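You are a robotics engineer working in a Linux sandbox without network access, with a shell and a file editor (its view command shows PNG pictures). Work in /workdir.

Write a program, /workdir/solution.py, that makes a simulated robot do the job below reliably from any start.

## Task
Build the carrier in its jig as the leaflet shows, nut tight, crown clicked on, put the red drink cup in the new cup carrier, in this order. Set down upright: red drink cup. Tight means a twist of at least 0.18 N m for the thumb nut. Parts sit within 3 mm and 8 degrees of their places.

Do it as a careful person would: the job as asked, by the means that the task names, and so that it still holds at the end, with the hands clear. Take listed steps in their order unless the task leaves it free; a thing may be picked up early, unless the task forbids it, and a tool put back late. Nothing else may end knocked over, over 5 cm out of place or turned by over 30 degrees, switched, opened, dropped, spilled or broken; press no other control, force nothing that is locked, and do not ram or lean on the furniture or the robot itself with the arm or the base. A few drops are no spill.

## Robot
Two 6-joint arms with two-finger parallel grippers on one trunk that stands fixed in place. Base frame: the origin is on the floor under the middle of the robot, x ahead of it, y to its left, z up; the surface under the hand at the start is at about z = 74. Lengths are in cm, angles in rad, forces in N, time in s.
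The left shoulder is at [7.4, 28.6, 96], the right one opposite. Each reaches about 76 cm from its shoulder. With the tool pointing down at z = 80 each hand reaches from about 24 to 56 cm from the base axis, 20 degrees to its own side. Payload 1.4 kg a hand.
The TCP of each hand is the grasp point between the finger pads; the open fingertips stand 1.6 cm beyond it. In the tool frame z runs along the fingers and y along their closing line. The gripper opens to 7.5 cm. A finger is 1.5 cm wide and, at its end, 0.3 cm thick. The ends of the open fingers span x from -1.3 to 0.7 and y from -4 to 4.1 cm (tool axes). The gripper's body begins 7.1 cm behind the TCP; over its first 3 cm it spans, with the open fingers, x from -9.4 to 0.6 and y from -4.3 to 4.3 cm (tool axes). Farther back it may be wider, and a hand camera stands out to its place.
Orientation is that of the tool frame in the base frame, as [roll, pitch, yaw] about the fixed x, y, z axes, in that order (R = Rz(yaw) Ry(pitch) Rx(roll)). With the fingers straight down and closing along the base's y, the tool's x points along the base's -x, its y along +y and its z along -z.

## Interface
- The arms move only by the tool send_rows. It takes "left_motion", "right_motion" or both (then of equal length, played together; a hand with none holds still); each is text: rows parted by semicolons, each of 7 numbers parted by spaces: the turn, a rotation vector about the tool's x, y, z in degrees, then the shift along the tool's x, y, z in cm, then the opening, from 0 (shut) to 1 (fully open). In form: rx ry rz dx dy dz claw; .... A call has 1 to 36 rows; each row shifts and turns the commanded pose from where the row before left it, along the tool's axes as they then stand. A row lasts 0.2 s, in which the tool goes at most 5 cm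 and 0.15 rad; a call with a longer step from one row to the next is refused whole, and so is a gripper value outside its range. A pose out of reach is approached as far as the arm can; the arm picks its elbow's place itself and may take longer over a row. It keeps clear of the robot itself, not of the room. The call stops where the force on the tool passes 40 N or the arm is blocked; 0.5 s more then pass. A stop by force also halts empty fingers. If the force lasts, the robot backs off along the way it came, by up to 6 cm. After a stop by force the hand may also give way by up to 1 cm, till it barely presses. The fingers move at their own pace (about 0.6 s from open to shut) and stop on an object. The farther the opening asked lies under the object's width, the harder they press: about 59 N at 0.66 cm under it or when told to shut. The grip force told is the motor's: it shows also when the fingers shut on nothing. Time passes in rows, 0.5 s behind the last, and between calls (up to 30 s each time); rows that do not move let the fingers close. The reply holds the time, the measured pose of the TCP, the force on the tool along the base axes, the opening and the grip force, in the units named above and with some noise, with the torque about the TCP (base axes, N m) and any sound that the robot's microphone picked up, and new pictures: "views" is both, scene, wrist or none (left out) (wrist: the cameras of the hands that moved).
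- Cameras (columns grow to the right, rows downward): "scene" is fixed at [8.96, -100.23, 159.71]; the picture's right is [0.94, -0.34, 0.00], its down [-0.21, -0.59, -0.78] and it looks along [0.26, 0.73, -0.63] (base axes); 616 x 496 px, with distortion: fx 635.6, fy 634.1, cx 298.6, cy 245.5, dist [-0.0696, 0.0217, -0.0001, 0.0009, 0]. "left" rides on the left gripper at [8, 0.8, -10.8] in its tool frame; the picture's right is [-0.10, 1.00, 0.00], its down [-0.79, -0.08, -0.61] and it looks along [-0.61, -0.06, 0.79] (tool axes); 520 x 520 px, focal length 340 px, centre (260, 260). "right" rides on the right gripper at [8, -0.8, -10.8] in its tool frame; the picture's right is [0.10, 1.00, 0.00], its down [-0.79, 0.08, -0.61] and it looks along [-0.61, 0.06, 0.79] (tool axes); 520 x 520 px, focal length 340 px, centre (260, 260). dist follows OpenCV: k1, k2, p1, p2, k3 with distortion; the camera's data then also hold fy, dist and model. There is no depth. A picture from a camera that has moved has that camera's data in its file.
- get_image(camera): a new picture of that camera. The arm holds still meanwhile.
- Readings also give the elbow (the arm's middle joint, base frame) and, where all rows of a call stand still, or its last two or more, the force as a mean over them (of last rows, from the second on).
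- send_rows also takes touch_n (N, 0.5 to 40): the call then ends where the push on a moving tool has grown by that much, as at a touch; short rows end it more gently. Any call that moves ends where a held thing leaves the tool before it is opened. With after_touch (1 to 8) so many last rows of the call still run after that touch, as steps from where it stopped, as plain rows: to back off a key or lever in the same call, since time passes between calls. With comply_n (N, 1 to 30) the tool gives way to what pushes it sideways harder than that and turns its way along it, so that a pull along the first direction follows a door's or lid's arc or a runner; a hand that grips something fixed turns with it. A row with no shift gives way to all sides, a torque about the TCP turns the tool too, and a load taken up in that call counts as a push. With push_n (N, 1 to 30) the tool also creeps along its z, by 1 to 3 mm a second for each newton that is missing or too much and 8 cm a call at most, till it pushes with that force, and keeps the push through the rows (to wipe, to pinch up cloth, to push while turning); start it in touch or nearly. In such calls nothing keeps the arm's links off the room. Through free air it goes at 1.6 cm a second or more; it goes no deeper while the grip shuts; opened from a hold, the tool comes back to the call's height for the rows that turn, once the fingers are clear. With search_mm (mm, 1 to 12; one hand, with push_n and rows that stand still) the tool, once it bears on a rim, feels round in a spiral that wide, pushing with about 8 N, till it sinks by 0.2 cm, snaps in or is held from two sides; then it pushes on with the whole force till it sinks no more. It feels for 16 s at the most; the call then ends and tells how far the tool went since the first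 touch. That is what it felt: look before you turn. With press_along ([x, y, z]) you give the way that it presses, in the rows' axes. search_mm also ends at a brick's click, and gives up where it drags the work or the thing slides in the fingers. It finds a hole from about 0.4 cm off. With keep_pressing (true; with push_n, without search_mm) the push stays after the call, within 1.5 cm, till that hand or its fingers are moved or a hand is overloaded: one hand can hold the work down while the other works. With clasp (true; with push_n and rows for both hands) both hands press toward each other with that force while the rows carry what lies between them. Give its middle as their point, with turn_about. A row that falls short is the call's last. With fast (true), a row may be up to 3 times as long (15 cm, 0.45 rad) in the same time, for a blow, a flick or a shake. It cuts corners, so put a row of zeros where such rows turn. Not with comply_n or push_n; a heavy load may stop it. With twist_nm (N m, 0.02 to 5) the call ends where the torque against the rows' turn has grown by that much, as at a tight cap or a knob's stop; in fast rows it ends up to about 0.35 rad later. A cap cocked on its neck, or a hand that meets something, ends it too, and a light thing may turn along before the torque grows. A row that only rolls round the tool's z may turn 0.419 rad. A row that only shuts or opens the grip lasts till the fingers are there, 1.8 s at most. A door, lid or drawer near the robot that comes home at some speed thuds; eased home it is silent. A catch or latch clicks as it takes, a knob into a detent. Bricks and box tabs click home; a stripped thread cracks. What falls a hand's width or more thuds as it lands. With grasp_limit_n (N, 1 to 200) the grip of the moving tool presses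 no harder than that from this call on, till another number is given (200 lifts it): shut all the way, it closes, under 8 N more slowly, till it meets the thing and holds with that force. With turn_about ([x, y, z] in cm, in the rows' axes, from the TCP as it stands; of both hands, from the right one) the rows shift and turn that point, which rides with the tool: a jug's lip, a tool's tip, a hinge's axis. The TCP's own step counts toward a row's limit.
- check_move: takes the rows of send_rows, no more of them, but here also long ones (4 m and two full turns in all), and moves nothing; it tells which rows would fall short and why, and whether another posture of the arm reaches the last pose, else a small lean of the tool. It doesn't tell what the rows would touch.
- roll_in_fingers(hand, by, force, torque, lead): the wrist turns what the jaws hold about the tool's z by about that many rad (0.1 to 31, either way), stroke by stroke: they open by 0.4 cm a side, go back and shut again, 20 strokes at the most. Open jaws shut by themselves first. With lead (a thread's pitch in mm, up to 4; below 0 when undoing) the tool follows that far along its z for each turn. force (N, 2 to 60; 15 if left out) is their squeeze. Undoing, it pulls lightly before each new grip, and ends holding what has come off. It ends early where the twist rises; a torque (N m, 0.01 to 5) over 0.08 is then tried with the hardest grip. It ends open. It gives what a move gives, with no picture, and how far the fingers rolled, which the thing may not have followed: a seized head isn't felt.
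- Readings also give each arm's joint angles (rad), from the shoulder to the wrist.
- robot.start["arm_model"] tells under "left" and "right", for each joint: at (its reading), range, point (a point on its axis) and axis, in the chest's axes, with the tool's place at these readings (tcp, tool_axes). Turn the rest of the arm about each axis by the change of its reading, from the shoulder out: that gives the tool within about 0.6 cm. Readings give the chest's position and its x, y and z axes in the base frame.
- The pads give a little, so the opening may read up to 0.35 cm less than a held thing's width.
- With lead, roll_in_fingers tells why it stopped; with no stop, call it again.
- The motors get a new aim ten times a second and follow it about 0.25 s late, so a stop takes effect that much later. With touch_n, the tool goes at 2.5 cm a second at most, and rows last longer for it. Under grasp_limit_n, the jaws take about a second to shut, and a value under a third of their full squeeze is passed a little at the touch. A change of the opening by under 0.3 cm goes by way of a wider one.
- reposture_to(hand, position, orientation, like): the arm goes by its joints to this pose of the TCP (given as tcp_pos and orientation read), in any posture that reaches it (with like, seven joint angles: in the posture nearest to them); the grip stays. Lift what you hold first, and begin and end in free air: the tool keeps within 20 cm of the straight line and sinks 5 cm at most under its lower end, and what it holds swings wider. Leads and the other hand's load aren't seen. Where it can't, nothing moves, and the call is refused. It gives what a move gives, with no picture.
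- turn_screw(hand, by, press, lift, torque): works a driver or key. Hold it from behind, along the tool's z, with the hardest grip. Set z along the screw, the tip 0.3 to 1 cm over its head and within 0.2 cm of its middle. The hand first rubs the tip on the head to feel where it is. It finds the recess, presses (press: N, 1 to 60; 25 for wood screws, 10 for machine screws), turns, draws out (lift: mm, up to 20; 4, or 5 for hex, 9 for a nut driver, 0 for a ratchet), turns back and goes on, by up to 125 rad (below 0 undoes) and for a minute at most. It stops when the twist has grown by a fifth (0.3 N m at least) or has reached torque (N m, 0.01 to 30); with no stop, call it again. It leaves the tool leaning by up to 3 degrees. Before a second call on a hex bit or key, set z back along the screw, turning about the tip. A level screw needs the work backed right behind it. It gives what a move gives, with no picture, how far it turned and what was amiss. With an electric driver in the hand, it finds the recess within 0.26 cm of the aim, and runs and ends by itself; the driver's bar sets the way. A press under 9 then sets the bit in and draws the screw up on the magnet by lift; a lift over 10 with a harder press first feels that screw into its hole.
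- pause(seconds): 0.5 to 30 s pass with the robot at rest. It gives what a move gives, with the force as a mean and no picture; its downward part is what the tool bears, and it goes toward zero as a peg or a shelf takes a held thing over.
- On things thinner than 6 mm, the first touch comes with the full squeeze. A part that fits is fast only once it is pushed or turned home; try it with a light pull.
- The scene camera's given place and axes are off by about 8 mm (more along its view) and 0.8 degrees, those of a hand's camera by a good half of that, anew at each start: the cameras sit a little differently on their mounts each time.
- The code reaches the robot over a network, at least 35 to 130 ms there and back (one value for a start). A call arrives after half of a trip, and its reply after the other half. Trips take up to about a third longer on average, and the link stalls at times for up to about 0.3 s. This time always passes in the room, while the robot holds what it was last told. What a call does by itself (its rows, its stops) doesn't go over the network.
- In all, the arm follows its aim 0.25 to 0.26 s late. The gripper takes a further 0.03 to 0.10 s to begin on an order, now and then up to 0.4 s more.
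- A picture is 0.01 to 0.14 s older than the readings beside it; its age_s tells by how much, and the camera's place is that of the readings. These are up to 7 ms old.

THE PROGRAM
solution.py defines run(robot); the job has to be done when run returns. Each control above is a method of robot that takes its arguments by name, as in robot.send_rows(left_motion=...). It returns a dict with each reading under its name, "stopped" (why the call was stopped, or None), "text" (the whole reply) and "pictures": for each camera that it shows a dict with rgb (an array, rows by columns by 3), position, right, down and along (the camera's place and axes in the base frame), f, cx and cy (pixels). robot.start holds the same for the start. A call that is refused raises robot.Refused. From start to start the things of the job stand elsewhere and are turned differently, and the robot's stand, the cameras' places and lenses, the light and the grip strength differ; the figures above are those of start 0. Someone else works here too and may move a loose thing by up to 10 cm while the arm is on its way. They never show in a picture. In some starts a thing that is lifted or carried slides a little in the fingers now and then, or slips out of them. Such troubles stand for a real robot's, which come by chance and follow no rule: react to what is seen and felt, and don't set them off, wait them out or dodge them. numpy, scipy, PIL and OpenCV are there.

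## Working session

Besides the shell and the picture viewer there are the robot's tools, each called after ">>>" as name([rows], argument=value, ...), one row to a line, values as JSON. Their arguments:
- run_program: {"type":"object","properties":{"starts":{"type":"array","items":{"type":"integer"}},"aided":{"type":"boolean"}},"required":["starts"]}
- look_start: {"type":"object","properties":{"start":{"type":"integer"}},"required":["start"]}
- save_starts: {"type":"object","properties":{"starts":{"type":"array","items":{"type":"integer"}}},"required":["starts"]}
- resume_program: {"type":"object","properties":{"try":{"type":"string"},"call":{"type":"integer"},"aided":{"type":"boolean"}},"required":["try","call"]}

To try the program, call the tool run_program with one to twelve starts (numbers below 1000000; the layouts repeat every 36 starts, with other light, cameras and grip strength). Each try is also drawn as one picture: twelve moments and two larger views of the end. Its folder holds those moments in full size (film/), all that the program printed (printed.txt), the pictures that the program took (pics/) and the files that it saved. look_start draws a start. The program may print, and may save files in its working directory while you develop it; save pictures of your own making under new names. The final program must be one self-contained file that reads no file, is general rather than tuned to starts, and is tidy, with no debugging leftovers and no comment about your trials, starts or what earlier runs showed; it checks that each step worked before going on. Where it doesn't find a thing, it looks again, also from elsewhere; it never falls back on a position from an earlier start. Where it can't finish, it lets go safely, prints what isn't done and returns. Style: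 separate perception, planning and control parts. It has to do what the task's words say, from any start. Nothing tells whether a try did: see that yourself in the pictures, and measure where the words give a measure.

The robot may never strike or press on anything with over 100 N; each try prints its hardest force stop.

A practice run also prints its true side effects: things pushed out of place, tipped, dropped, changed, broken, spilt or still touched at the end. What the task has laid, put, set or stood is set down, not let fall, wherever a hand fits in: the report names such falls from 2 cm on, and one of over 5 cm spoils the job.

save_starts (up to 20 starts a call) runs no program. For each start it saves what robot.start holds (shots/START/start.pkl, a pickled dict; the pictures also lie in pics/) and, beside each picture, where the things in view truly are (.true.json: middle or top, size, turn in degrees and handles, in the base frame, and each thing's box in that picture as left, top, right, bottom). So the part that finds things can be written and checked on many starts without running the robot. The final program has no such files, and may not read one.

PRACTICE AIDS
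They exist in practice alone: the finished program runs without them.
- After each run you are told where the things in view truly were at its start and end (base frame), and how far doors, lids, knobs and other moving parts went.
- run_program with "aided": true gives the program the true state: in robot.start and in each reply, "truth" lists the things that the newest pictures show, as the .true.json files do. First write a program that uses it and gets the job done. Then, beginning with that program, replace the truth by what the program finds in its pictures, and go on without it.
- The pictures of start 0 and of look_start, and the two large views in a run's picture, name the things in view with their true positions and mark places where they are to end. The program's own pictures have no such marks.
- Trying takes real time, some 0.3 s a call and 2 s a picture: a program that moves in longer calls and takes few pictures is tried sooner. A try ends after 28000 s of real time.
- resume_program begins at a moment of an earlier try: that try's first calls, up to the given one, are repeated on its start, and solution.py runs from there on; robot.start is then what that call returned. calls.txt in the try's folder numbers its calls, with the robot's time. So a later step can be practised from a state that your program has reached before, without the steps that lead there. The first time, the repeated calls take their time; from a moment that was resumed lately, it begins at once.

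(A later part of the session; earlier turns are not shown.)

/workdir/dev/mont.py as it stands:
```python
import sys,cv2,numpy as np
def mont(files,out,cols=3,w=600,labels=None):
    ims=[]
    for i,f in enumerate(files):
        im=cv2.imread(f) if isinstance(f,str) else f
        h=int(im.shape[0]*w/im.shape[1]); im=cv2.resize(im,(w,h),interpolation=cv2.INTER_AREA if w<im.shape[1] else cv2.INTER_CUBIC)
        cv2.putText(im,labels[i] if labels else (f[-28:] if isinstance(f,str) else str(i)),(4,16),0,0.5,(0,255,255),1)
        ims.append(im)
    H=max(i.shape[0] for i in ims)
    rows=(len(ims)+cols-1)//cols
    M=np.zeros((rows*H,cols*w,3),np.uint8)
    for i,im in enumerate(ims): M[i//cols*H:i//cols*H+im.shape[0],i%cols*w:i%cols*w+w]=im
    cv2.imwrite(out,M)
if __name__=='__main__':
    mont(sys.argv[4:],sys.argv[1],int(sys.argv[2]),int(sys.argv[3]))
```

View /workdir/dev/m1.png

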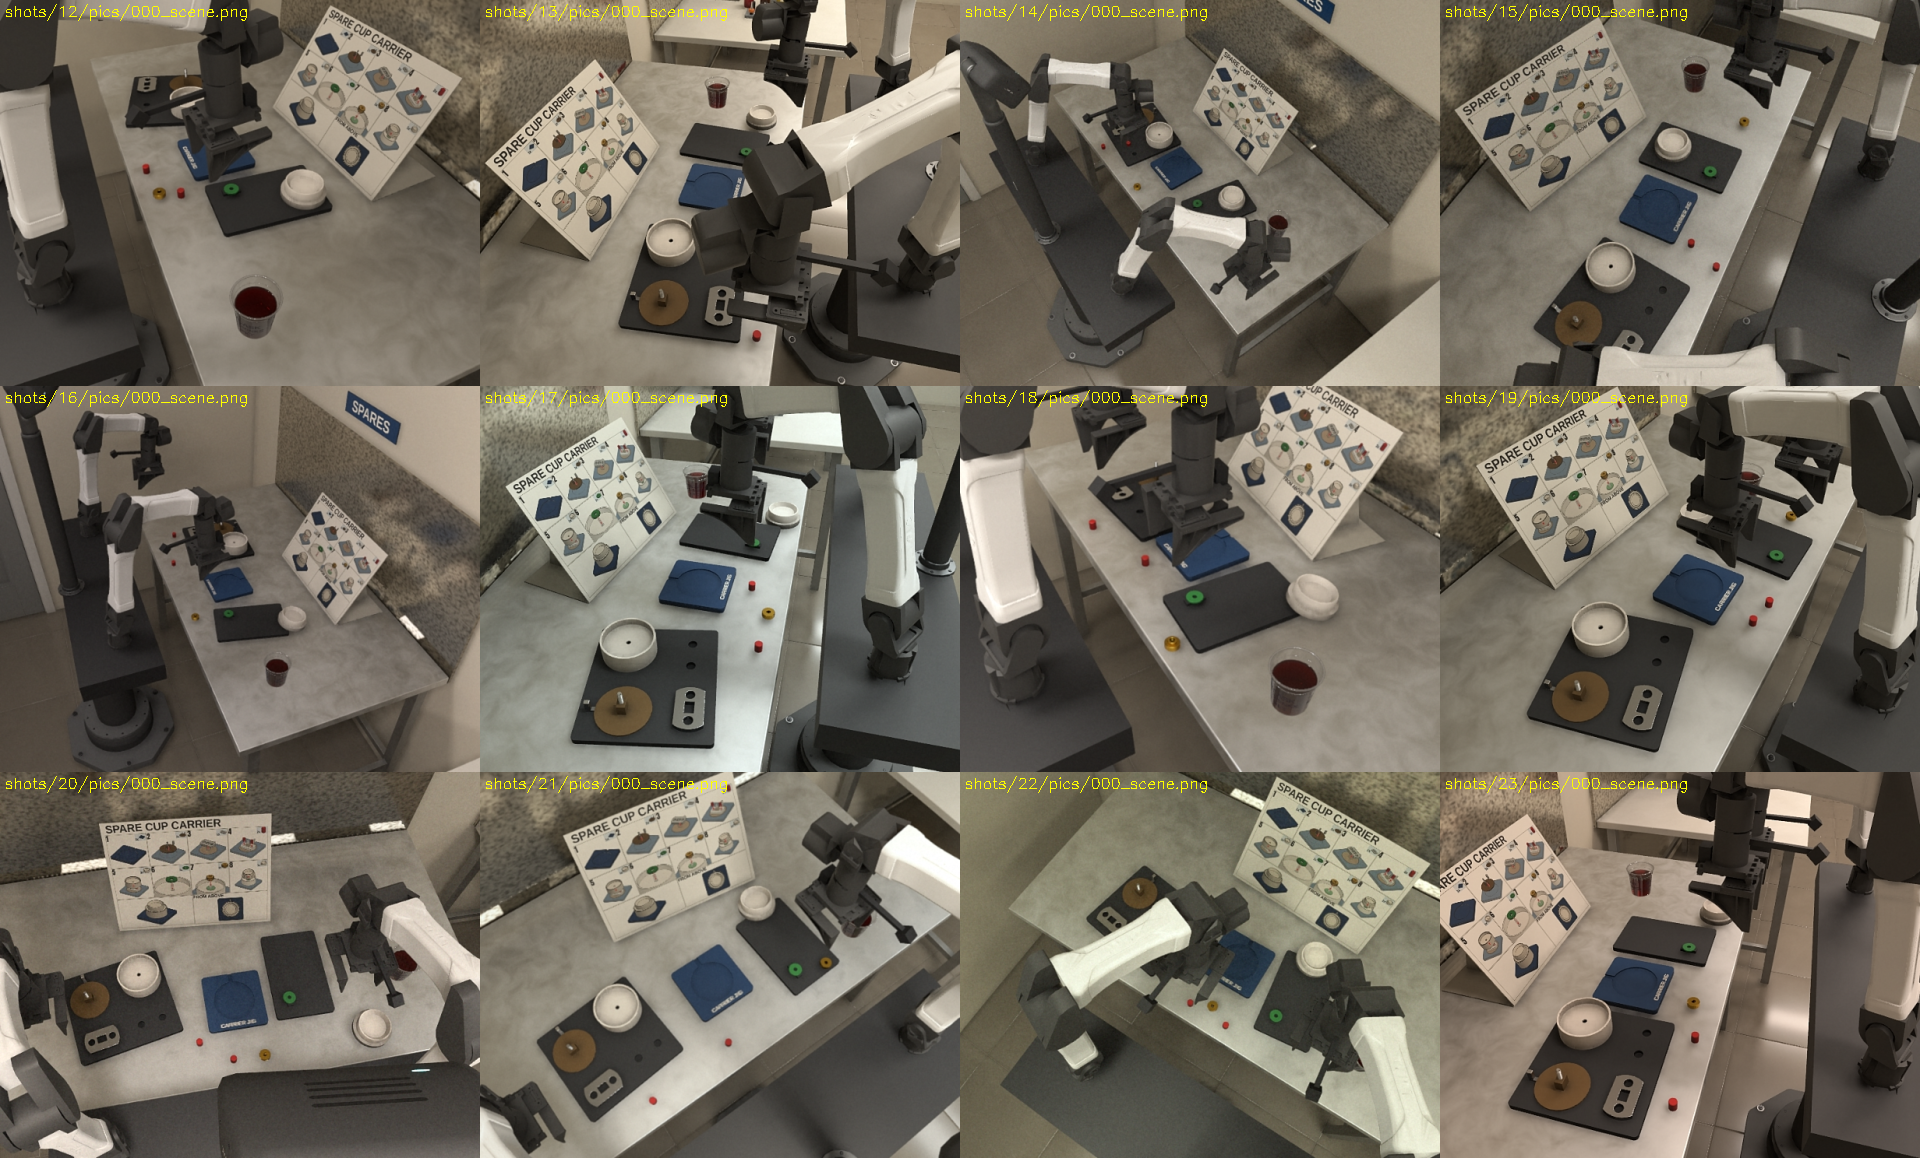

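View /workdir/dev/m2.png

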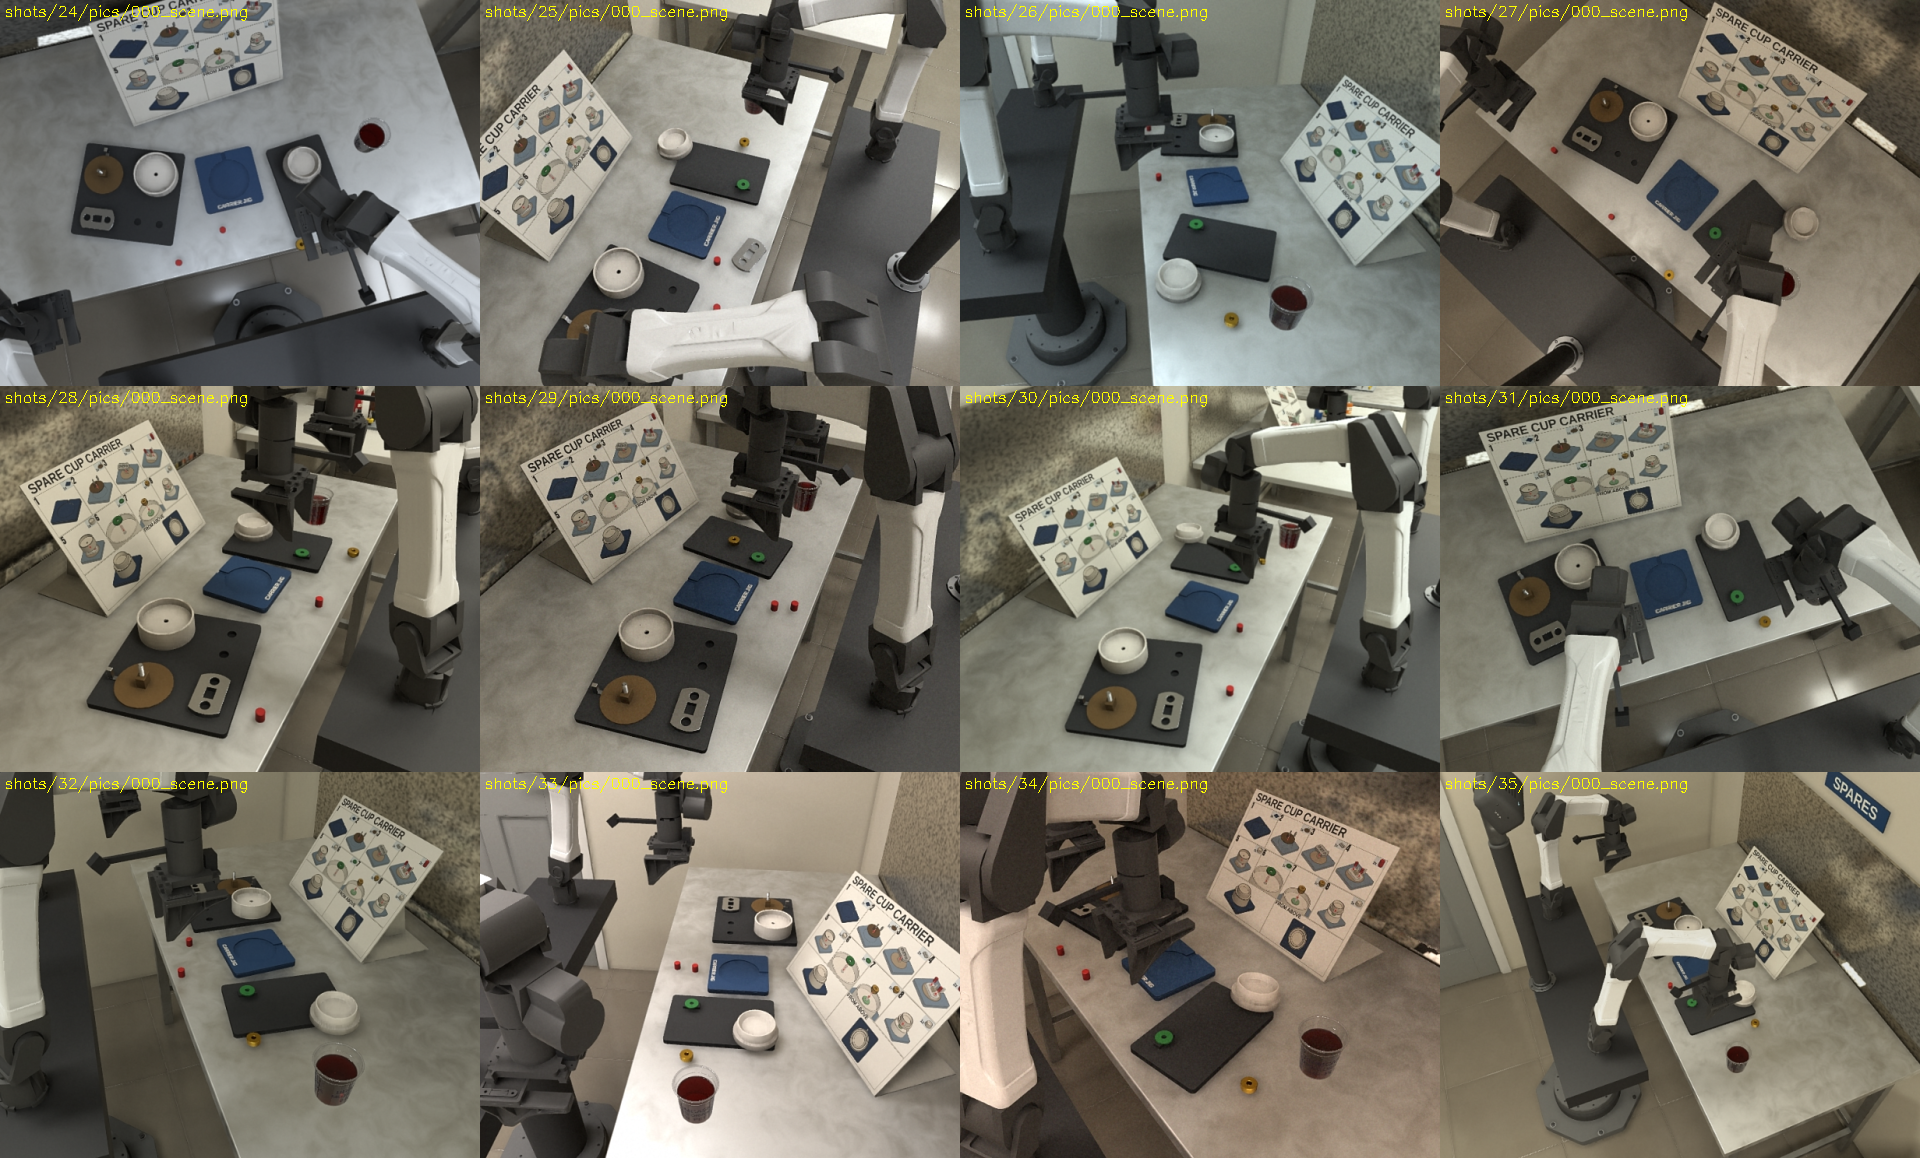

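```bash
cd /workdir; cat > solution.py <<'E'
import os, sys, numpy as np
from scipy.spatial.transform import Rotation as Rot
def Rof(o): return Rot.from_euler('xyz',o).as_matrix()
DOWN=np.diag([-1.,1,-1])
def ori(yaw=0,pitch=0): return Rot.from_euler('z',yaw,degrees=True).as_matrix()@Rot.from_euler('y',-pitch,degrees=True).as_matrix()@DOWN
class Arm:
    def __init__(s,robot,h):
        s.r=robot;s.h=h;s.p=np.array(robot.start[h+'_tcp_pos']);s.R=Rof(robot.start[h+'_orientation']);s.g=1
    def move(s,p,R,views='wrist',**k):
        p=np.array(p,float)
        rv=Rot.from_matrix(s.R.T@R).as_rotvec()
        n=int(max(np.linalg.norm(p-s.p)/3,np.linalg.norm(rv)/0.12))+1
        rows=[];Rc=s.R
        for i in range(n):
            d=Rc.T@(p-s.p)/n
            rows.append(' '.join('%.4f'%v for v in [*np.degrees(rv/n),*d,s.g]))
            Rc=Rc@Rot.from_rotvec(rv/n).as_matrix()
        rows+=['0 0 0 0 0 0 %f'%s.g]*2
        r=s.r.send_rows(**{s.h+'_motion':';'.join(rows)},views=views,**k)
        s.p=p;s.R=R
        Rm=Rof(r[s.h+'_orientation'])
        print('cmd',p,'err',np.round(np.array(r[s.h+'_tcp_pos'])-p,2),np.round(np.degrees(Rot.from_matrix(Rm@R.T).as_rotvec()),1),r[s.h+'_force'],r['stopped'],r['clock'])
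        return r
def run(robot):
    print(os.getcwd(),os.listdir('.'),os.path.exists('/workdir/dev'),os.cpu_count(),sys.version)
    print(robot.start.keys())
    a=Arm(robot,'right')
    r=a.move([40,-15,105],ori(0,0))
    print(r['text']); print(r.keys())
    print(r.get('truth'))
    r=a.move([40,-15,105],ori(0,0),views='none')
    r=a.move([40,-15,105],ori(0,0),views='none')
    r=a.move([45,-10,105],ori(0,40))
    for z,x in((104,58),(96,54),(90,50)):
        for y in (-22,-10,2):
            r=a.move([x,y,z],ori(0,45))
    print(robot.check_move(right_motion='0 0 0 -40 0 0 1')['text'])
E
```

```text
(no output)
```

>>> run_program(starts=[6], aided=true)

```text
start 6: the program ran to its end; ended at 26 s after 14 calls; force stops 0; side effects: none; picture: runs/004_start6/film.png
truly, at the start (base frame, cm): carrier jig middle [44.5, 0.0, 74.8], turned -90.0 degrees; carrier sole middle [54.8, 33.8, 77.7], turned -90.0 degrees; ballast weight middle [42.6, 33.3, 75.7], turned -90.0 degrees; sensor magnet middle [28.1, 5.1, 75.0], turned 139.0 degrees; sensor magnet middle [32.6, 6.9, 75.0], turned -22.0 degrees; carrier shell middle [55.4, 20.1, 77.2], turned -90.0 degrees; washer middle [30.8, -16.9, 76.2], turned -83.0 degrees; thumb nut middle [36.1, -19.5, 76.0], turned 96.0 degrees; carrier crown middle [50.9, -18.5, 76.9], turned -3.0 degrees; red drink cup middle [47.4, -37.2, 78.1], turned 66.0 degrees; new cup carrier top [51.1, -18.5, 77.7], turned -3.0 degrees; crown parts board middle [38.2, -19.4, 75.0], turned -83.0 degrees; carrier leaflet middle [67.5, -10.5, 87.3], turned -90.0 degrees; sole parts board middle [50.1, 26.8, 74.6], turned -90.0 degrees
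truly, at the end (base frame, cm): carrier jig middle [44.5, 0.0, 74.8], turned -90.0 degrees; carrier sole middle [54.8, 33.8, 77.7], turned -90.0 degrees; ballast weight middle [42.6, 33.3, 75.7], turned -90.0 degrees; sensor magnet middle [28.1, 5.1, 75.0], turned 139.0 degrees; sensor magnet middle [32.6, 6.9, 75.0], turned -22.0 degrees; carrier shell middle [55.4, 20.1, 77.2], turned -90.0 degrees; washer middle [30.8, -16.9, 76.2], turned -83.0 degrees; thumb nut middle [36.1, -19.5, 76.0], turned 96.0 degrees; carrier crown middle [50.9, -18.5, 76.9], turned -3.0 degrees; red drink cup middle [47.4, -37.2, 78.1], turned 66.0 degrees; new cup carrier top [51.1, -18.5, 77.7], turned -3.0 degrees; carrier leaflet middle [67.5, -10.5, 87.3], turned -90.0 degrees; crown parts board middle [38.2, -19.4, 75.0], turned -83.0 degrees; sole parts board middle [50.1, 26.8, 74.6], turned -90.0 degrees
: [32.6, 6.9, 75.0], 'size': [1.6, 1.6, 2.0], 'yaw': -22.0, 'tilt': 0, 'foot_top_z': [74.0, 76.0]}, {'name': 'carrier shell', 'centre': [55.4, 20.1, 77.2], 'size': [10.7, 10.7, 4.0], 'yaw': -90.0, 'tilt': 0, 'foot_top_z': [75.2, 79.2]}, {'name': 'washer', 'centre': [30.8, -16.9, 76.2], 'size': [3.2, 3.2, 0.4], 'yaw': -83.0, 'tilt': 0, 'foot_top_z': [76.0, 76.4]}, {'name': 'thumb nut', 'centre': [36.1, -19.5, 76.0], 'size': [2.7, 2.7, 1.6], 'yaw': 96.0, 'tilt': 0, 'foot_top_z': [75.2, 76.8]}, {'name': 'carrier crown', 'centre': [50.9, -18.5, 76.9], 'size': [9.7, 9.5, 3.6], 'yaw': -3.0, 'tilt': 13, 'foot_top_z': [73.8, 80.0]}, {'name': 'red drink cup', 'centre': [47.4, -37.2, 78.1], 'size': [7.7, 7.5, 8.2], 'yaw': 66.0, 'tilt': 0, 'foot_top_z': [74.0, 82.2]}, {'name': 'new cup carrier', 'top': [51.1, -18.5, 77.7], 'size': [6.6, 6.6], 'yaw': -3.0}, {'name': 'crown parts board', 'centre':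 [38.2, -19.4, 75.0], 'size': [15.0, 24.0, 2.0], 'yaw': -83.0, 'tilt': 0, 'foot_top_z': [74.0, 76.0]}, {'name': 'carrier leaflet', 'centre': [67.5, -10.5, 87.3], 'size': [42.0, 19.3, 26.5], 'yaw': -90.0, 'tilt': 0, 'foot_top_z': [74.0, 100.5]}, {'name': 'sole parts board', 'centre': [50.1, 26.8, 74.6], 'size': [26.0, 24.0, 1.2], 'yaw': -90.0, 'tilt': 0, 'foot_top_z': [74.0, 75.2]}]
cmd [ 40. -15. 105.] err [-2.25 -2.1  -3.65] [ 1.6 -2.   0.4] [-3.9, -1.6, -2.6] None 2.4
cmd [ 40. -15. 105.] err [-2.24 -2.09 -3.64] [ 1.6 -2.   0.4] [-3.6, -1.4, -3.6] None 3.6
cmd [ 45. -10. 105.] err [-2.5  -2.   -4.77] [-0.2  2.1  0.6] [3.5, 1.5, 1.1] None 5.8
cmd [ 58. -22. 104.] err [-3.44 -2.04 -3.96] [ 0.2  0.9 -0.9] [-4.6, -0.9, -1.9] None 8.0
cmd [ 58. -10. 104.] err [-2.48 -1.81 -3.07] [ 1.3 -1.8  0.9] [-4.3, -1.6, -2.0] None 10.0
cmd [ 58.   2. 104.] err [-2.33 -1.76 -2.49] [ 1.8 -1.7  0.9] [-5.0, -4.9, -2.9] None 12.0
cmd [ 54. -22.  96.] err [-2.51 -2.03 -5.11] [-0.1  1.8 -1. ] [4.7, 0.9, -0.8] None 14.8
cmd [ 54. -10.  96.] err [-2.39 -1.9  -3.16] [ 1.3 -1.7  0.8] [-4.2, -2.7, -0.5] None 16.9
cmd [54.  2. 96.] err [-2.39 -1.82 -2.81] [ 1.7 -1.4  0.8] [-4.0, -4.0, -1.2] None 18.9
cmd [ 50. -22.  90.] err [-2.58 -1.91 -5.01] [-0.1  1.8 -0.8] [2.1, 1.2, -0.5] None 21.8
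cmd [ 50. -10.  90.] err [-2.3  -1.81 -3.23] [ 1.4 -1.7  0.8] [-3.5, -1.8, 1.8] None 23.8
cmd [50.  2. 90.] err [-2.22 -1.77 -2.83] [ 1.8 -1.5  0.7] [-1.5, -3.5, 1.1] None 25.8
right hand would fall short: row 1 (row 1: the arm is stretched; short by 23.8 cm and 0.0 rad; no clear posture reaches the last pose from here)
```

```bash
cd /workdir; ls -R runs/004_start6 | head -60; cut -c1-600 runs/004_start6/printed.txt | head -50; cat runs/004_start6/calls.txt | cut -c1-300
```

```text
runs/004_start6:
calls.txt
film
film.png
pics
printed.txt
solution.py

runs/004_start6/film:
00_0s.png
01_0s.png
02_6s.png
03_6s.png
04_12s.png
05_12s.png
06_19s.png
07_19s.png
08_26s.png
09_26s.png
10_26s.png
11_26s.png

runs/004_start6/pics:
000_left.json
000_left.png
000_right.json
000_right.png
000_scene.json
000_scene.png
001_right.json
001_right.png
004_right.json
004_right.png
006_right.json
006_right.png
007_right.json
007_right.png
008_right.json
008_right.png
010_right.json
010_right.png
011_right.json
011_right.png
012_right.json
012_right.png
014_right.json
014_right.png
015_right.json
015_right.png
016_right.json
016_right.png
/workdir/runs/004_start6 ['.link', 'solution.py', 'printed.txt', 'pics'] True 2 3.13.15 (main, Aug  5 2026, 12:25:43) [GCC 15.3.0]
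dict_keys(['stopped', 'text', 'clock', 'left_tcp_pos', 'left_orientation', 'left_force', 'left_torque', 'left_width', 'left_grip_force', 'left_joint angles', 'left_elbow', 'right_tcp_pos', 'right_orientation', 'right_force', 'right_torque', 'right_width', 'right_grip_force', 'right_joint angles', 'right_elbow', 'chest position', 'chest axes', 'truth', 'pictures', 'arm_model'])
cmd [ 40. -15. 105.] err [-1.97 -2.03 -3.67] [ 1.8 -2.7  0.5] [-3.6, -2.0, -3.2] None 1.2
clock: 1.2
left_tcp_pos: [27.79, 42.9, 98.75]
left_orientation: [-3.141, -0.042, -3.124]
left_force: [0.7, -0.5, 0.0]
left_torque: [-0.02, 0.02, 0.01]
left_width: 7.5
left_grip_force: 0.1
left_joint angles: [-0.45, 0.112, 0.0, 1.686, 1.382, 1.588, -0.433]
left_elbow: [10.5, 32.09, 122.2]
right_tcp_pos: [38.03, -17.03, 101.33]
right_orientation: [3.11, 0.047, -3.133]
right_force: [-3.6, -2.0, -3.2]
right_torque: [0.04, -0.04, 0.02]
right_width: 7.5
right_grip_force: 0.1
right_joint angles: [0.337, 0.419, 0.0, 1.176, 1.492, 1.555, 0.328]
right_elbow: [17.99, -25.8, 120.11]
right hand out of reach, approached as far as the arm can: row 3 (row 3: joint 4 at its end (1 is at the shoulder); short by 2.1 cm and 0.0 rad)
right joints allow a turn about the tool's z of: [1.745, -2.443]
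chest position: [0.0, 0.01, 96.0]
chest axes: [[1.0, 0.0, 0.0], [0.0, 1.0, 0.0], [0.0, 0.0, 1.0]]
dict_keys(['stopped', 'text', 'clock', 'left_tcp_pos', 'left_orientation', 'left_force', 'left_torque', 'left_width', 'left_grip_force', 'left_joint angles', 'left_elbow', 'right_tcp_pos', 'right_orientation', 'right_force', 'right_torque', 'right_width', 'right_grip_force', 'right_joint angles', 'right_elbow', 'right hand out of reach, approached as far as the arm can', "right joints allow a turn about the tool's z of", 'chest position', 'chest axes', 'truth', 'pictures'])
[{'name': 'carrier jig', 'centre': [44.5, 0.0, 74.8], 'size': [15.0, 15.0, 1.6], 'yaw': -90.0, 'tilt': 0, 'foot_top_z': [74.0, 75.5]}, {'name': 'carrier sole', 'centre': [54.8, 33.8, 77.7], 'size': [10.1, 11.6, 5.1], 'yaw': -90.0, 'tilt': 0, 'foot_top_z': [75.2, 80.3]}, {'name': 'ballast weight', 'centre': [42.6, 33.3, 75.7], 'size': [8.6, 5.2, 1.0], 'yaw': -90.0, 'tilt': 0, 'foot_top_z': [75.2, 76.2]}, {'name': 'sensor magnet', 'centre': [28.1, 5.1, 75.0], 'size': [1.6, 1.6, 2.0], 'yaw': 139.0, 'tilt': 0, 'foot_top_z': [74.0, 76.0]}, {'name': 'sensor magnet', 'centre': [32.6, 6.9, 75.0], 'siz
cmd [ 40. -15. 105.] err [-2.25 -2.1  -3.65] [ 1.6 -2.   0.4] [-3.9, -1.6, -2.6] None 2.4
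cmd [ 40. -15. 105.] err [-2.24 -2.09 -3.64] [ 1.6 -2.   0.4] [-3.6, -1.4, -3.6] None 3.6
cmd [ 45. -10. 105.] err [-2.5  -2.   -4.77] [-0.2  2.1  0.6] [3.5, 1.5, 1.1] None 5.8
cmd [ 58. -22. 104.] err [-3.44 -2.04 -3.96] [ 0.2  0.9 -0.9] [-4.6, -0.9, -1.9] None 8.0
cmd [ 58. -10. 104.] err [-2.48 -1.81 -3.07] [ 1.3 -1.8  0.9] [-4.3, -1.6, -2.0] None 10.0
cmd [ 58.   2. 104.] err [-2.33 -1.76 -2.49] [ 1.8 -1.7  0.9] [-5.0, -4.9, -2.9] None 12.0
cmd [ 54. -22.  96.] err [-2.51 -2.03 -5.11] [-0.1  1.8 -1. ] [4.7, 0.9, -0.8] None 14.8
cmd [ 54. -10.  96.] err [-2.39 -1.9  -3.16] [ 1.3 -1.7  0.8] [-4.2, -2.7, -0.5] None 16.9
cmd [54.  2. 96.] err [-2.39 -1.82 -2.81] [ 1.7 -1.4  0.8] [-4.0, -4.0, -1.2] None 18.9
cmd [ 50. -22.  90.] err [-2.58 -1.91 -5.01] [-0.1  1.8 -0.8] [2.1, 1.2, -0.5] None 21.8
cmd [ 50. -10.  90.] err [-2.3  -1.81 -3.23] [ 1.4 -1.7  0.8] [-3.5, -1.8, 1.8] None 23.8
cmd [50.  2. 90.] err [-2.22 -1.77 -2.83] [ 1.8 -1.5  0.7] [-1.5, -3.5, 1.1] None 25.8
right hand would fall short: row 1 (row 1: the arm is stretched; short by 23.8 cm and 0.0 rad; no clear posture reaches the last pose from here)
1 1.2 s send_rows
2 2.4 s send_rows
3 3.6 s send_rows
4 5.8 s send_rows
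5 8.0 s send_rows
6 10.0 s send_rows
7 12.0 s send_rows
8 14.8 s send_rows
9 16.9 s send_rows
10 18.9 s send_rows
11 21.8 s send_rows
12 23.8 s send_rows
13 25.8 s send_rows
14 26.0 s check_move
```

```bash
cd /workdir; python3 dev/mont.py dev/m1.png 4 480 runs/004_start6/pics/0{01,04,06,07,08,10,11,12,14,15,16}_right.png
```

```text
(no output)
```

View /workdir/dev/m1.png

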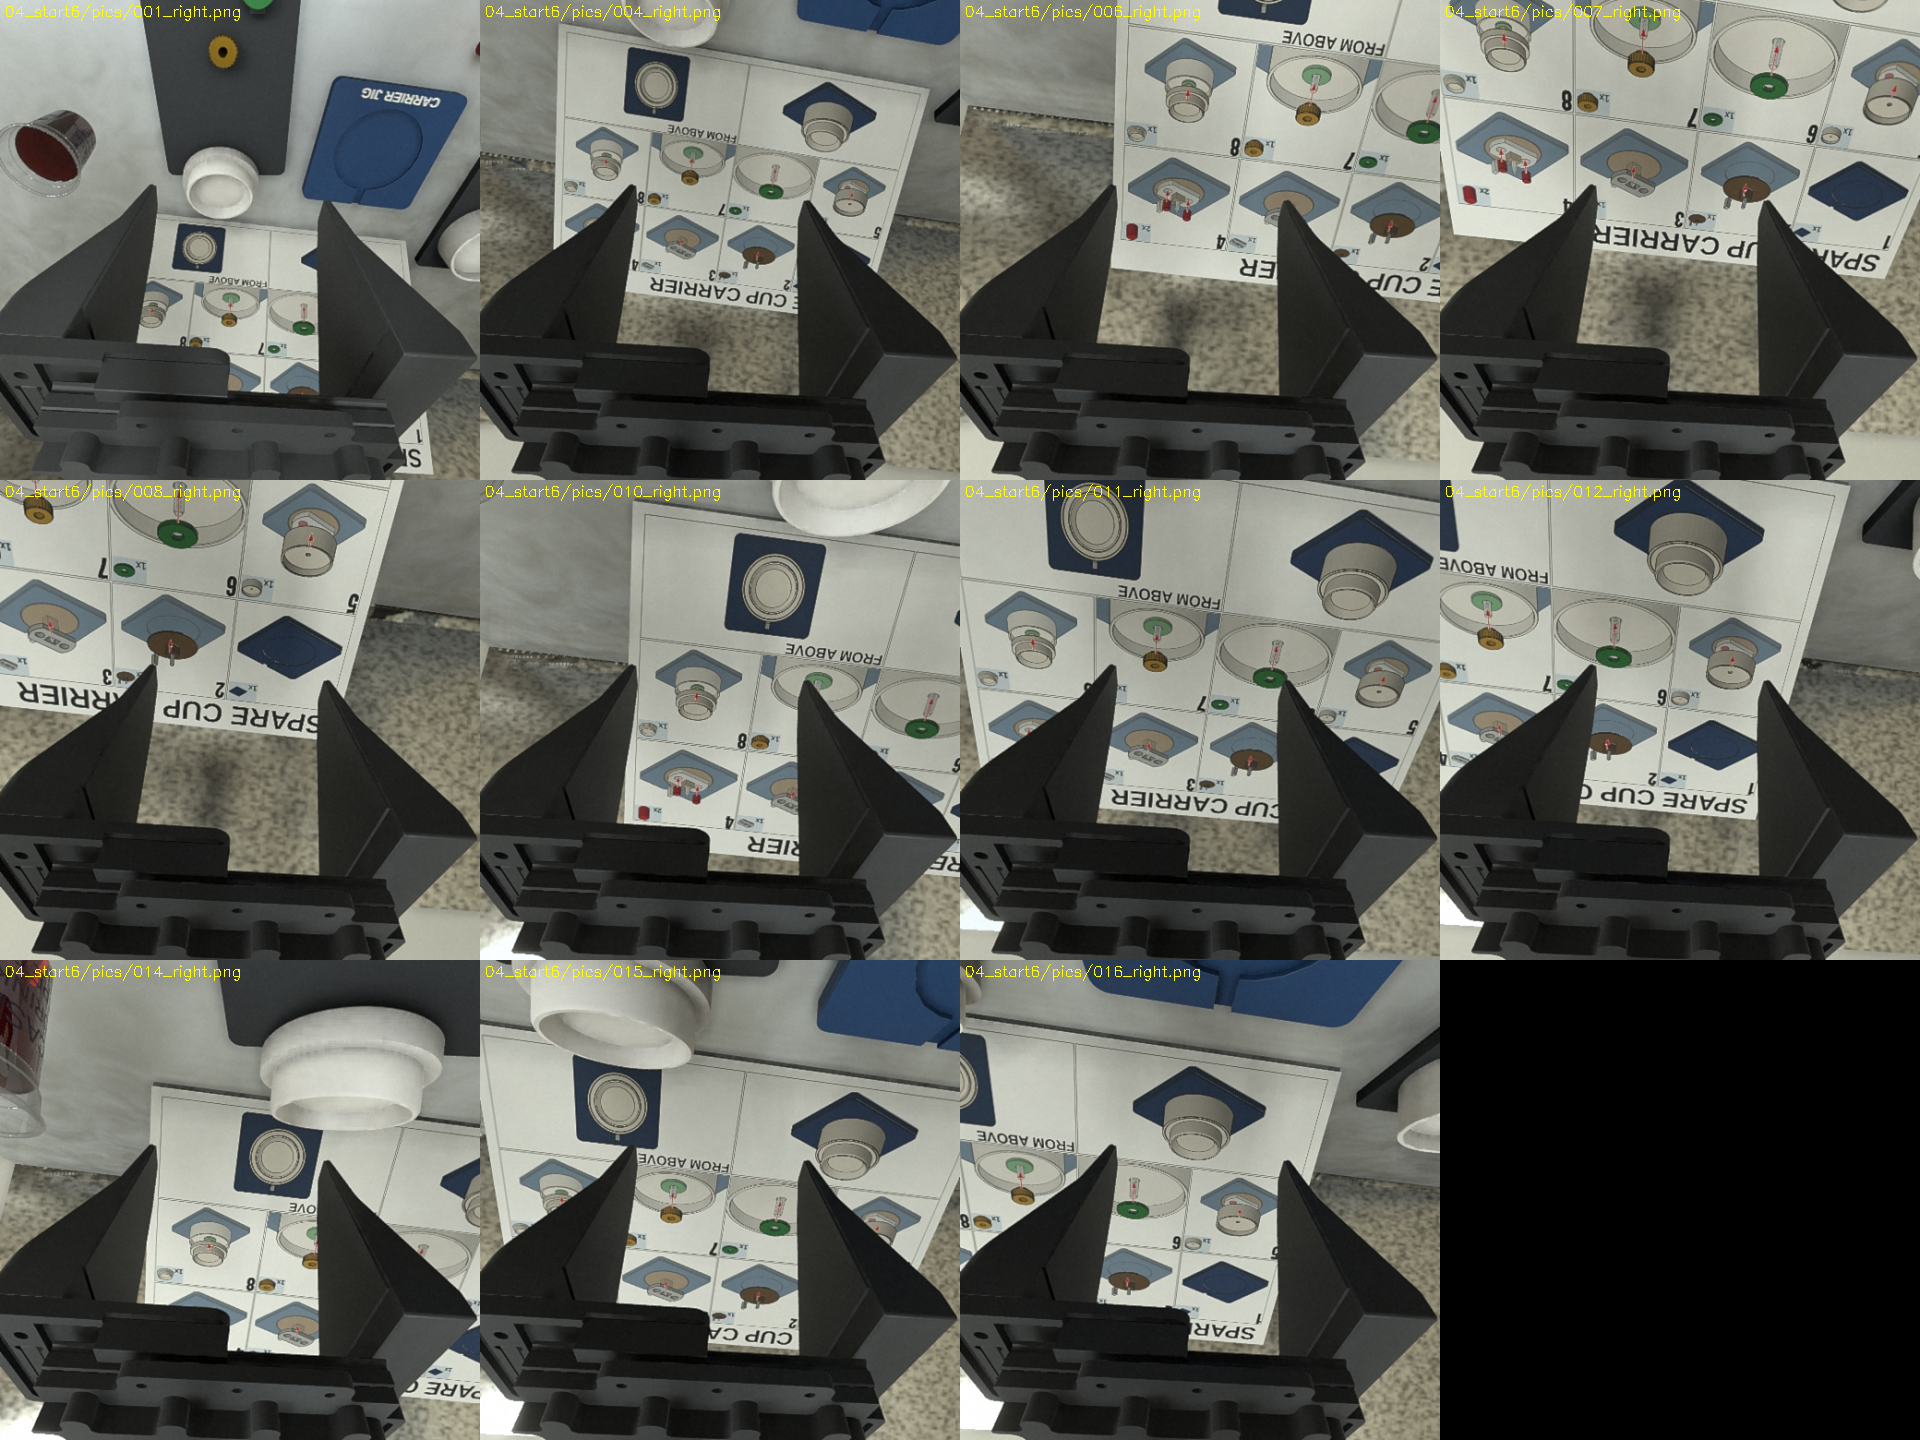

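```bash
cd /workdir; python3 - <<'E'
import cv2,numpy as np
ims=[]
for n in ['006','007','008']:
    im=cv2.imread(f'runs/004_start6/pics/{n}_right.png')[:290]
    ims.append(cv2.resize(im[::-1,::-1],None,fx=2.2,fy=2.2,interpolation=cv2.INTER_CUBIC))
cv2.imwrite('dev/m1.png',np.vstack(ims[1:]))
E
```

```text
(no output)
```

View /workdir/dev/m1.png

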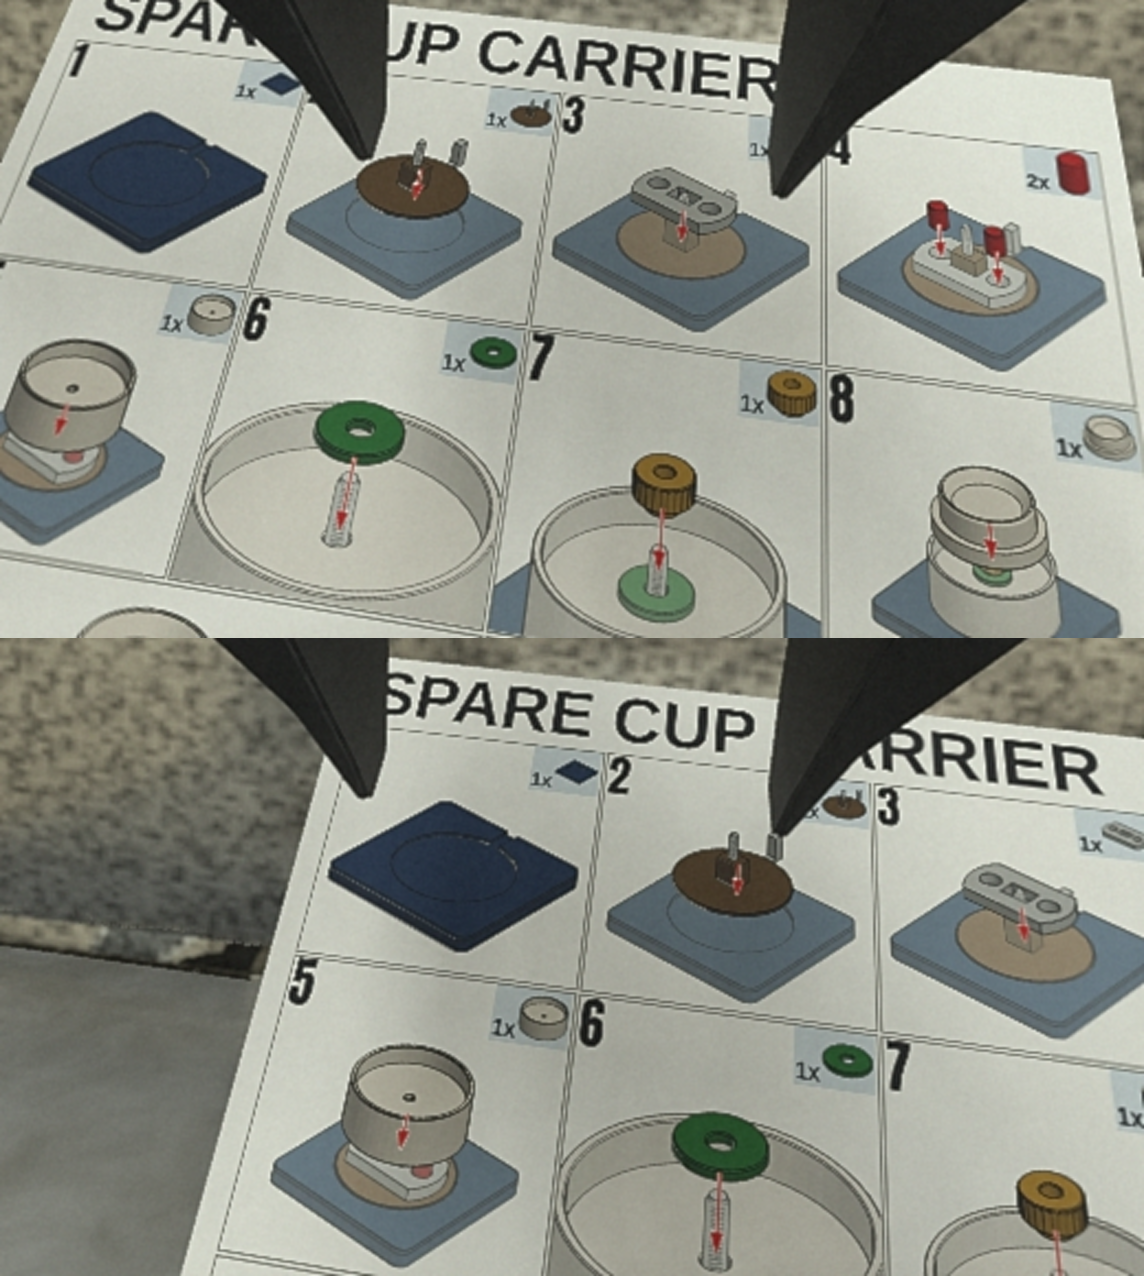

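```bash
mkdir -p /workdir/src; cd /workdir; cat > dev/kin0.py <<'E'
import numpy as np,pickle,json
from scipy.spatial.transform import Rotation as Rot
def rotm(v):
    t=np.linalg.norm(v)
    if t<1e-12: return np.eye(3)
    k=v/t;K=np.array([[0,-k[2],k[1]],[k[2],0,-k[0]],[-k[1],k[0],0]])
    return np.eye(3)+np.sin(t)*K+(1-np.cos(t))*K@K
def logm(R): return Rot.from_matrix(R).as_rotvec()
DOWN=np.diag([-1.,1,-1])
def ori(yaw=0,pitch=0): return rotm(np.array([0,0,np.radians(yaw)]))@rotm(np.array([0,-np.radians(pitch),0]))@DOWN
J=[0,1,3,4,5,6]
class Kin:
    def __init__(s,start,h):
        m=start['arm_model'][h]; c=np.array(start['chest position'])
        s.q0=np.array(m['at'])[J]; s.lim=np.array(m['range'])[J]
        s.pt=np.array(m['point'])[J]+c; s.ax=np.array(m['axis'])[J]; s.ax/=np.linalg.norm(s.ax,axis=1)[:,None]
        s.p0=np.array(m['tcp'])+c; s.R0=Rot.from_matrix(np.array(m['tool_axes']).T).as_matrix()
    def fk(s,q,full=False):
        R=np.eye(3);t=np.zeros(3);A=[];P=[]
        for i in range(6):
            A.append(R@s.ax[i]);P.append(R@s.pt[i]+t)
            r=rotm(s.ax[i]*(q[i]-s.q0[i]))
            t=t+R@(s.pt[i]-r@s.pt[i]);R=R@r
        p=R@s.p0+t
        if full: return p,R@s.R0,np.array(A),np.array(P)
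        return p,R@s.R0
    def ik(s,p,R,q=None):
        q=s.q0.copy() if q is None else q.copy()
        for it in range(60):
            pc,Rc,A,P=s.fk(q,True)
            e=np.r_[p-pc,20*logm(R@Rc.T)]
            if np.linalg.norm(e)<1e-3: break
            Jm=np.vstack([np.cross(A,pc-P).T,20*A.T])
            d=np.linalg.solve(Jm.T@Jm+0.5*np.eye(6),Jm.T@e)
            d*=min(1,0.4/np.abs(d).max())
            q=np.clip(q+d,s.lim[:,0],s.lim[:,1])
        return q,np.linalg.norm(e)
def start(s): return pickle.load(open(f'/workdir/shots/{s}/start.pkl','rb'))
def truth(s):
    th={}
    for c in ['scene','left','right']:
        for t in json.load(open(f'/workdir/shots/{s}/pics/000_{c}.true.json'))['things']:
            th.setdefault(t['name'],{})[tuple(t.get('centre',t.get('top')))]=t
    return {k:list(v.values()) for k,v in th.items()}
if __name__=='__main__':
    np.set_printoptions(precision=3,suppress=True,linewidth=150)
    for s in (0,1,5):
      for h in ('left','right'):
        k=Kin(start(s),h)
        p,R,A,P=k.fk(np.array([0,0,np.pi/2,np.pi/2,np.pi/2,0]),True)
        print(h,p,R.ravel()); print(np.c_[A,P])
    k=Kin(start(0),'left')
    for pitch in (-20,-10,0,10,20,30,40,60,80):
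        for z in (76,80,86,92,100):
            ok=[]
            q=None
            for r in range(10,80):
                q,e=k.ik(np.array([6+r,30,z]),ori(0,pitch),np.array([0,.5,1.5,1,1.57,0]))
                if e<.05 and q[2]>0.3: ok.append(r)
            print(f'{pitch}/{z}:{ok[:1]}-{ok[-1:]}',end=' ')
        print()
E
python3 dev/kin0.py
```

```text
left [ 28.099  29.991 104.368] [-1. -0.  0. -0.  1.  0. -0.  0. -1.]
[[  0.      0.     -1.      6.     29.99   91.91 ]
 [ -0.      1.      0.      8.001  29.984  96.   ]
 [ -0.      1.     -0.      8.002  29.986 122.399]
 [ -0.      1.      0.     32.499  29.986 128.399]
 [  1.      0.      0.     36.452  29.986 120.998]
 [ -0.     -0.      1.     32.505  29.993 117.466]]
right [ 28.098 -30.016 104.373] [-1. -0. -0. -0.  1. -0.  0. -0. -1.]
[[  0.      0.      1.      6.    -30.01   91.91 ]
 [  0.      1.      0.      7.999 -30.003  96.   ]
 [  0.      1.      0.      8.    -30.004 122.403]
 [  0.      1.      0.     32.503 -30.004 128.401]
 [ -1.      0.      0.     36.452 -30.01  121.   ]
 [ -0.     -0.     -1.     32.505 -30.008 117.47 ]]
left [ 28.096  29.993 104.35 ] [-1.  0.  0.  0.  1. -0. -0. -0. -1.]
[[  0.      0.     -1.      6.     29.99   91.89 ]
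 [ -0.      1.      0.      7.999  29.988  95.98 ]
 [ -0.      1.      0.      8.001  29.987 122.385]
 [ -0.      1.     -0.     32.501  29.987 128.38 ]
 [  1.      0.      0.     36.451  29.989 120.986]
 [ -0.      0.      1.     32.494  29.985 117.449]]
right [ 28.095 -30.007 104.352] [-1.  0. -0.  0.  1.  0.  0.  0. -1.]
[[  0.      0.      1.      6.    -30.01   91.89 ]
 [  0.      1.      0.      8.    -30.009  95.98 ]
 [  0.      1.     -0.      7.998 -30.002 122.382]
 [  0.      1.     -0.     32.5   -30.005 128.38 ]
 [ -1.      0.      0.     36.45  -30.014 120.984]
 [ -0.     -0.     -1.     32.494 -30.012 117.448]]
left [ 28.097  29.995 104.376] [-1. -0. -0. -0.  1. -0.  0. -0. -1.]
[[  0.      0.     -1.      6.     29.99   91.92 ]
 [ -0.      1.      0.      7.997  29.985  96.01 ]
 [ -0.      1.      0.      8.008  29.986 122.408]
 [ -0.      1.     -0.     32.503  29.996 128.406]
 [  1.      0.     -0.     36.457  29.99  121.009]
 [  0.      0.      1.     32.502  29.989 117.482]]
right [ 28.098 -30.016 104.376] [-1. -0.  0. -0.  1. -0. -0. -0. -1.]
[[  0.      0.      1.      6.    -30.01   91.92 ]
 [  0.      1.      0.      8.004 -30.007  96.01 ]
 [  0.      1.     -0.      7.994 -30.01  122.41 ]
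 [  0.      1.     -0.     32.498 -30.01  128.413]
 [ -1.     -0.     -0.     36.446 -30.009 121.014]
 [  0.     -0.     -1.     32.5   -30.01  117.481]]
-20/76:[10]-[40] -20/80:[10]-[39] -20/86:[10]-[36] -20/92:[10]-[31] -20/100:[]-[] 
-10/76:[10]-[45] -10/80:[10]-[44] -10/86:[10]-[42] -10/92:[10]-[37] -10/100:[15]-[22] 
0/76:[10]-[49] 0/80:[10]-[48] 0/86:[10]-[47] 0/92:[10]-[44] 0/100:[10]-[35] 
10/76:[10]-[53] 10/80:[10]-[52] 10/86:[10]-[51] 10/92:[10]-[49] 10/100:[10]-[43] 
20/76:[14]-[57] 20/80:[10]-[57] 20/86:[10]-[55] 20/92:[10]-[53] 20/100:[10]-[49] 
30/76:[19]-[61] 30/80:[15]-[61] 30/86:[10]-[60] 30/92:[10]-[58] 30/100:[10]-[54] 
40/76:[23]-[65] 40/80:[21]-[65] 40/86:[11]-[64] 40/92:[10]-[62] 40/100:[10]-[59] 
60/76:[32]-[72] 60/80:[30]-[72] 60/86:[27]-[71] 60/92:[17]-[70] 60/100:[11]-[68] 
80/76:[51]-[75] 80/80:[48]-[75] 80/86:[40]-[76] 80/92:[33]-[76] 80/100:[21]-[74] 
```

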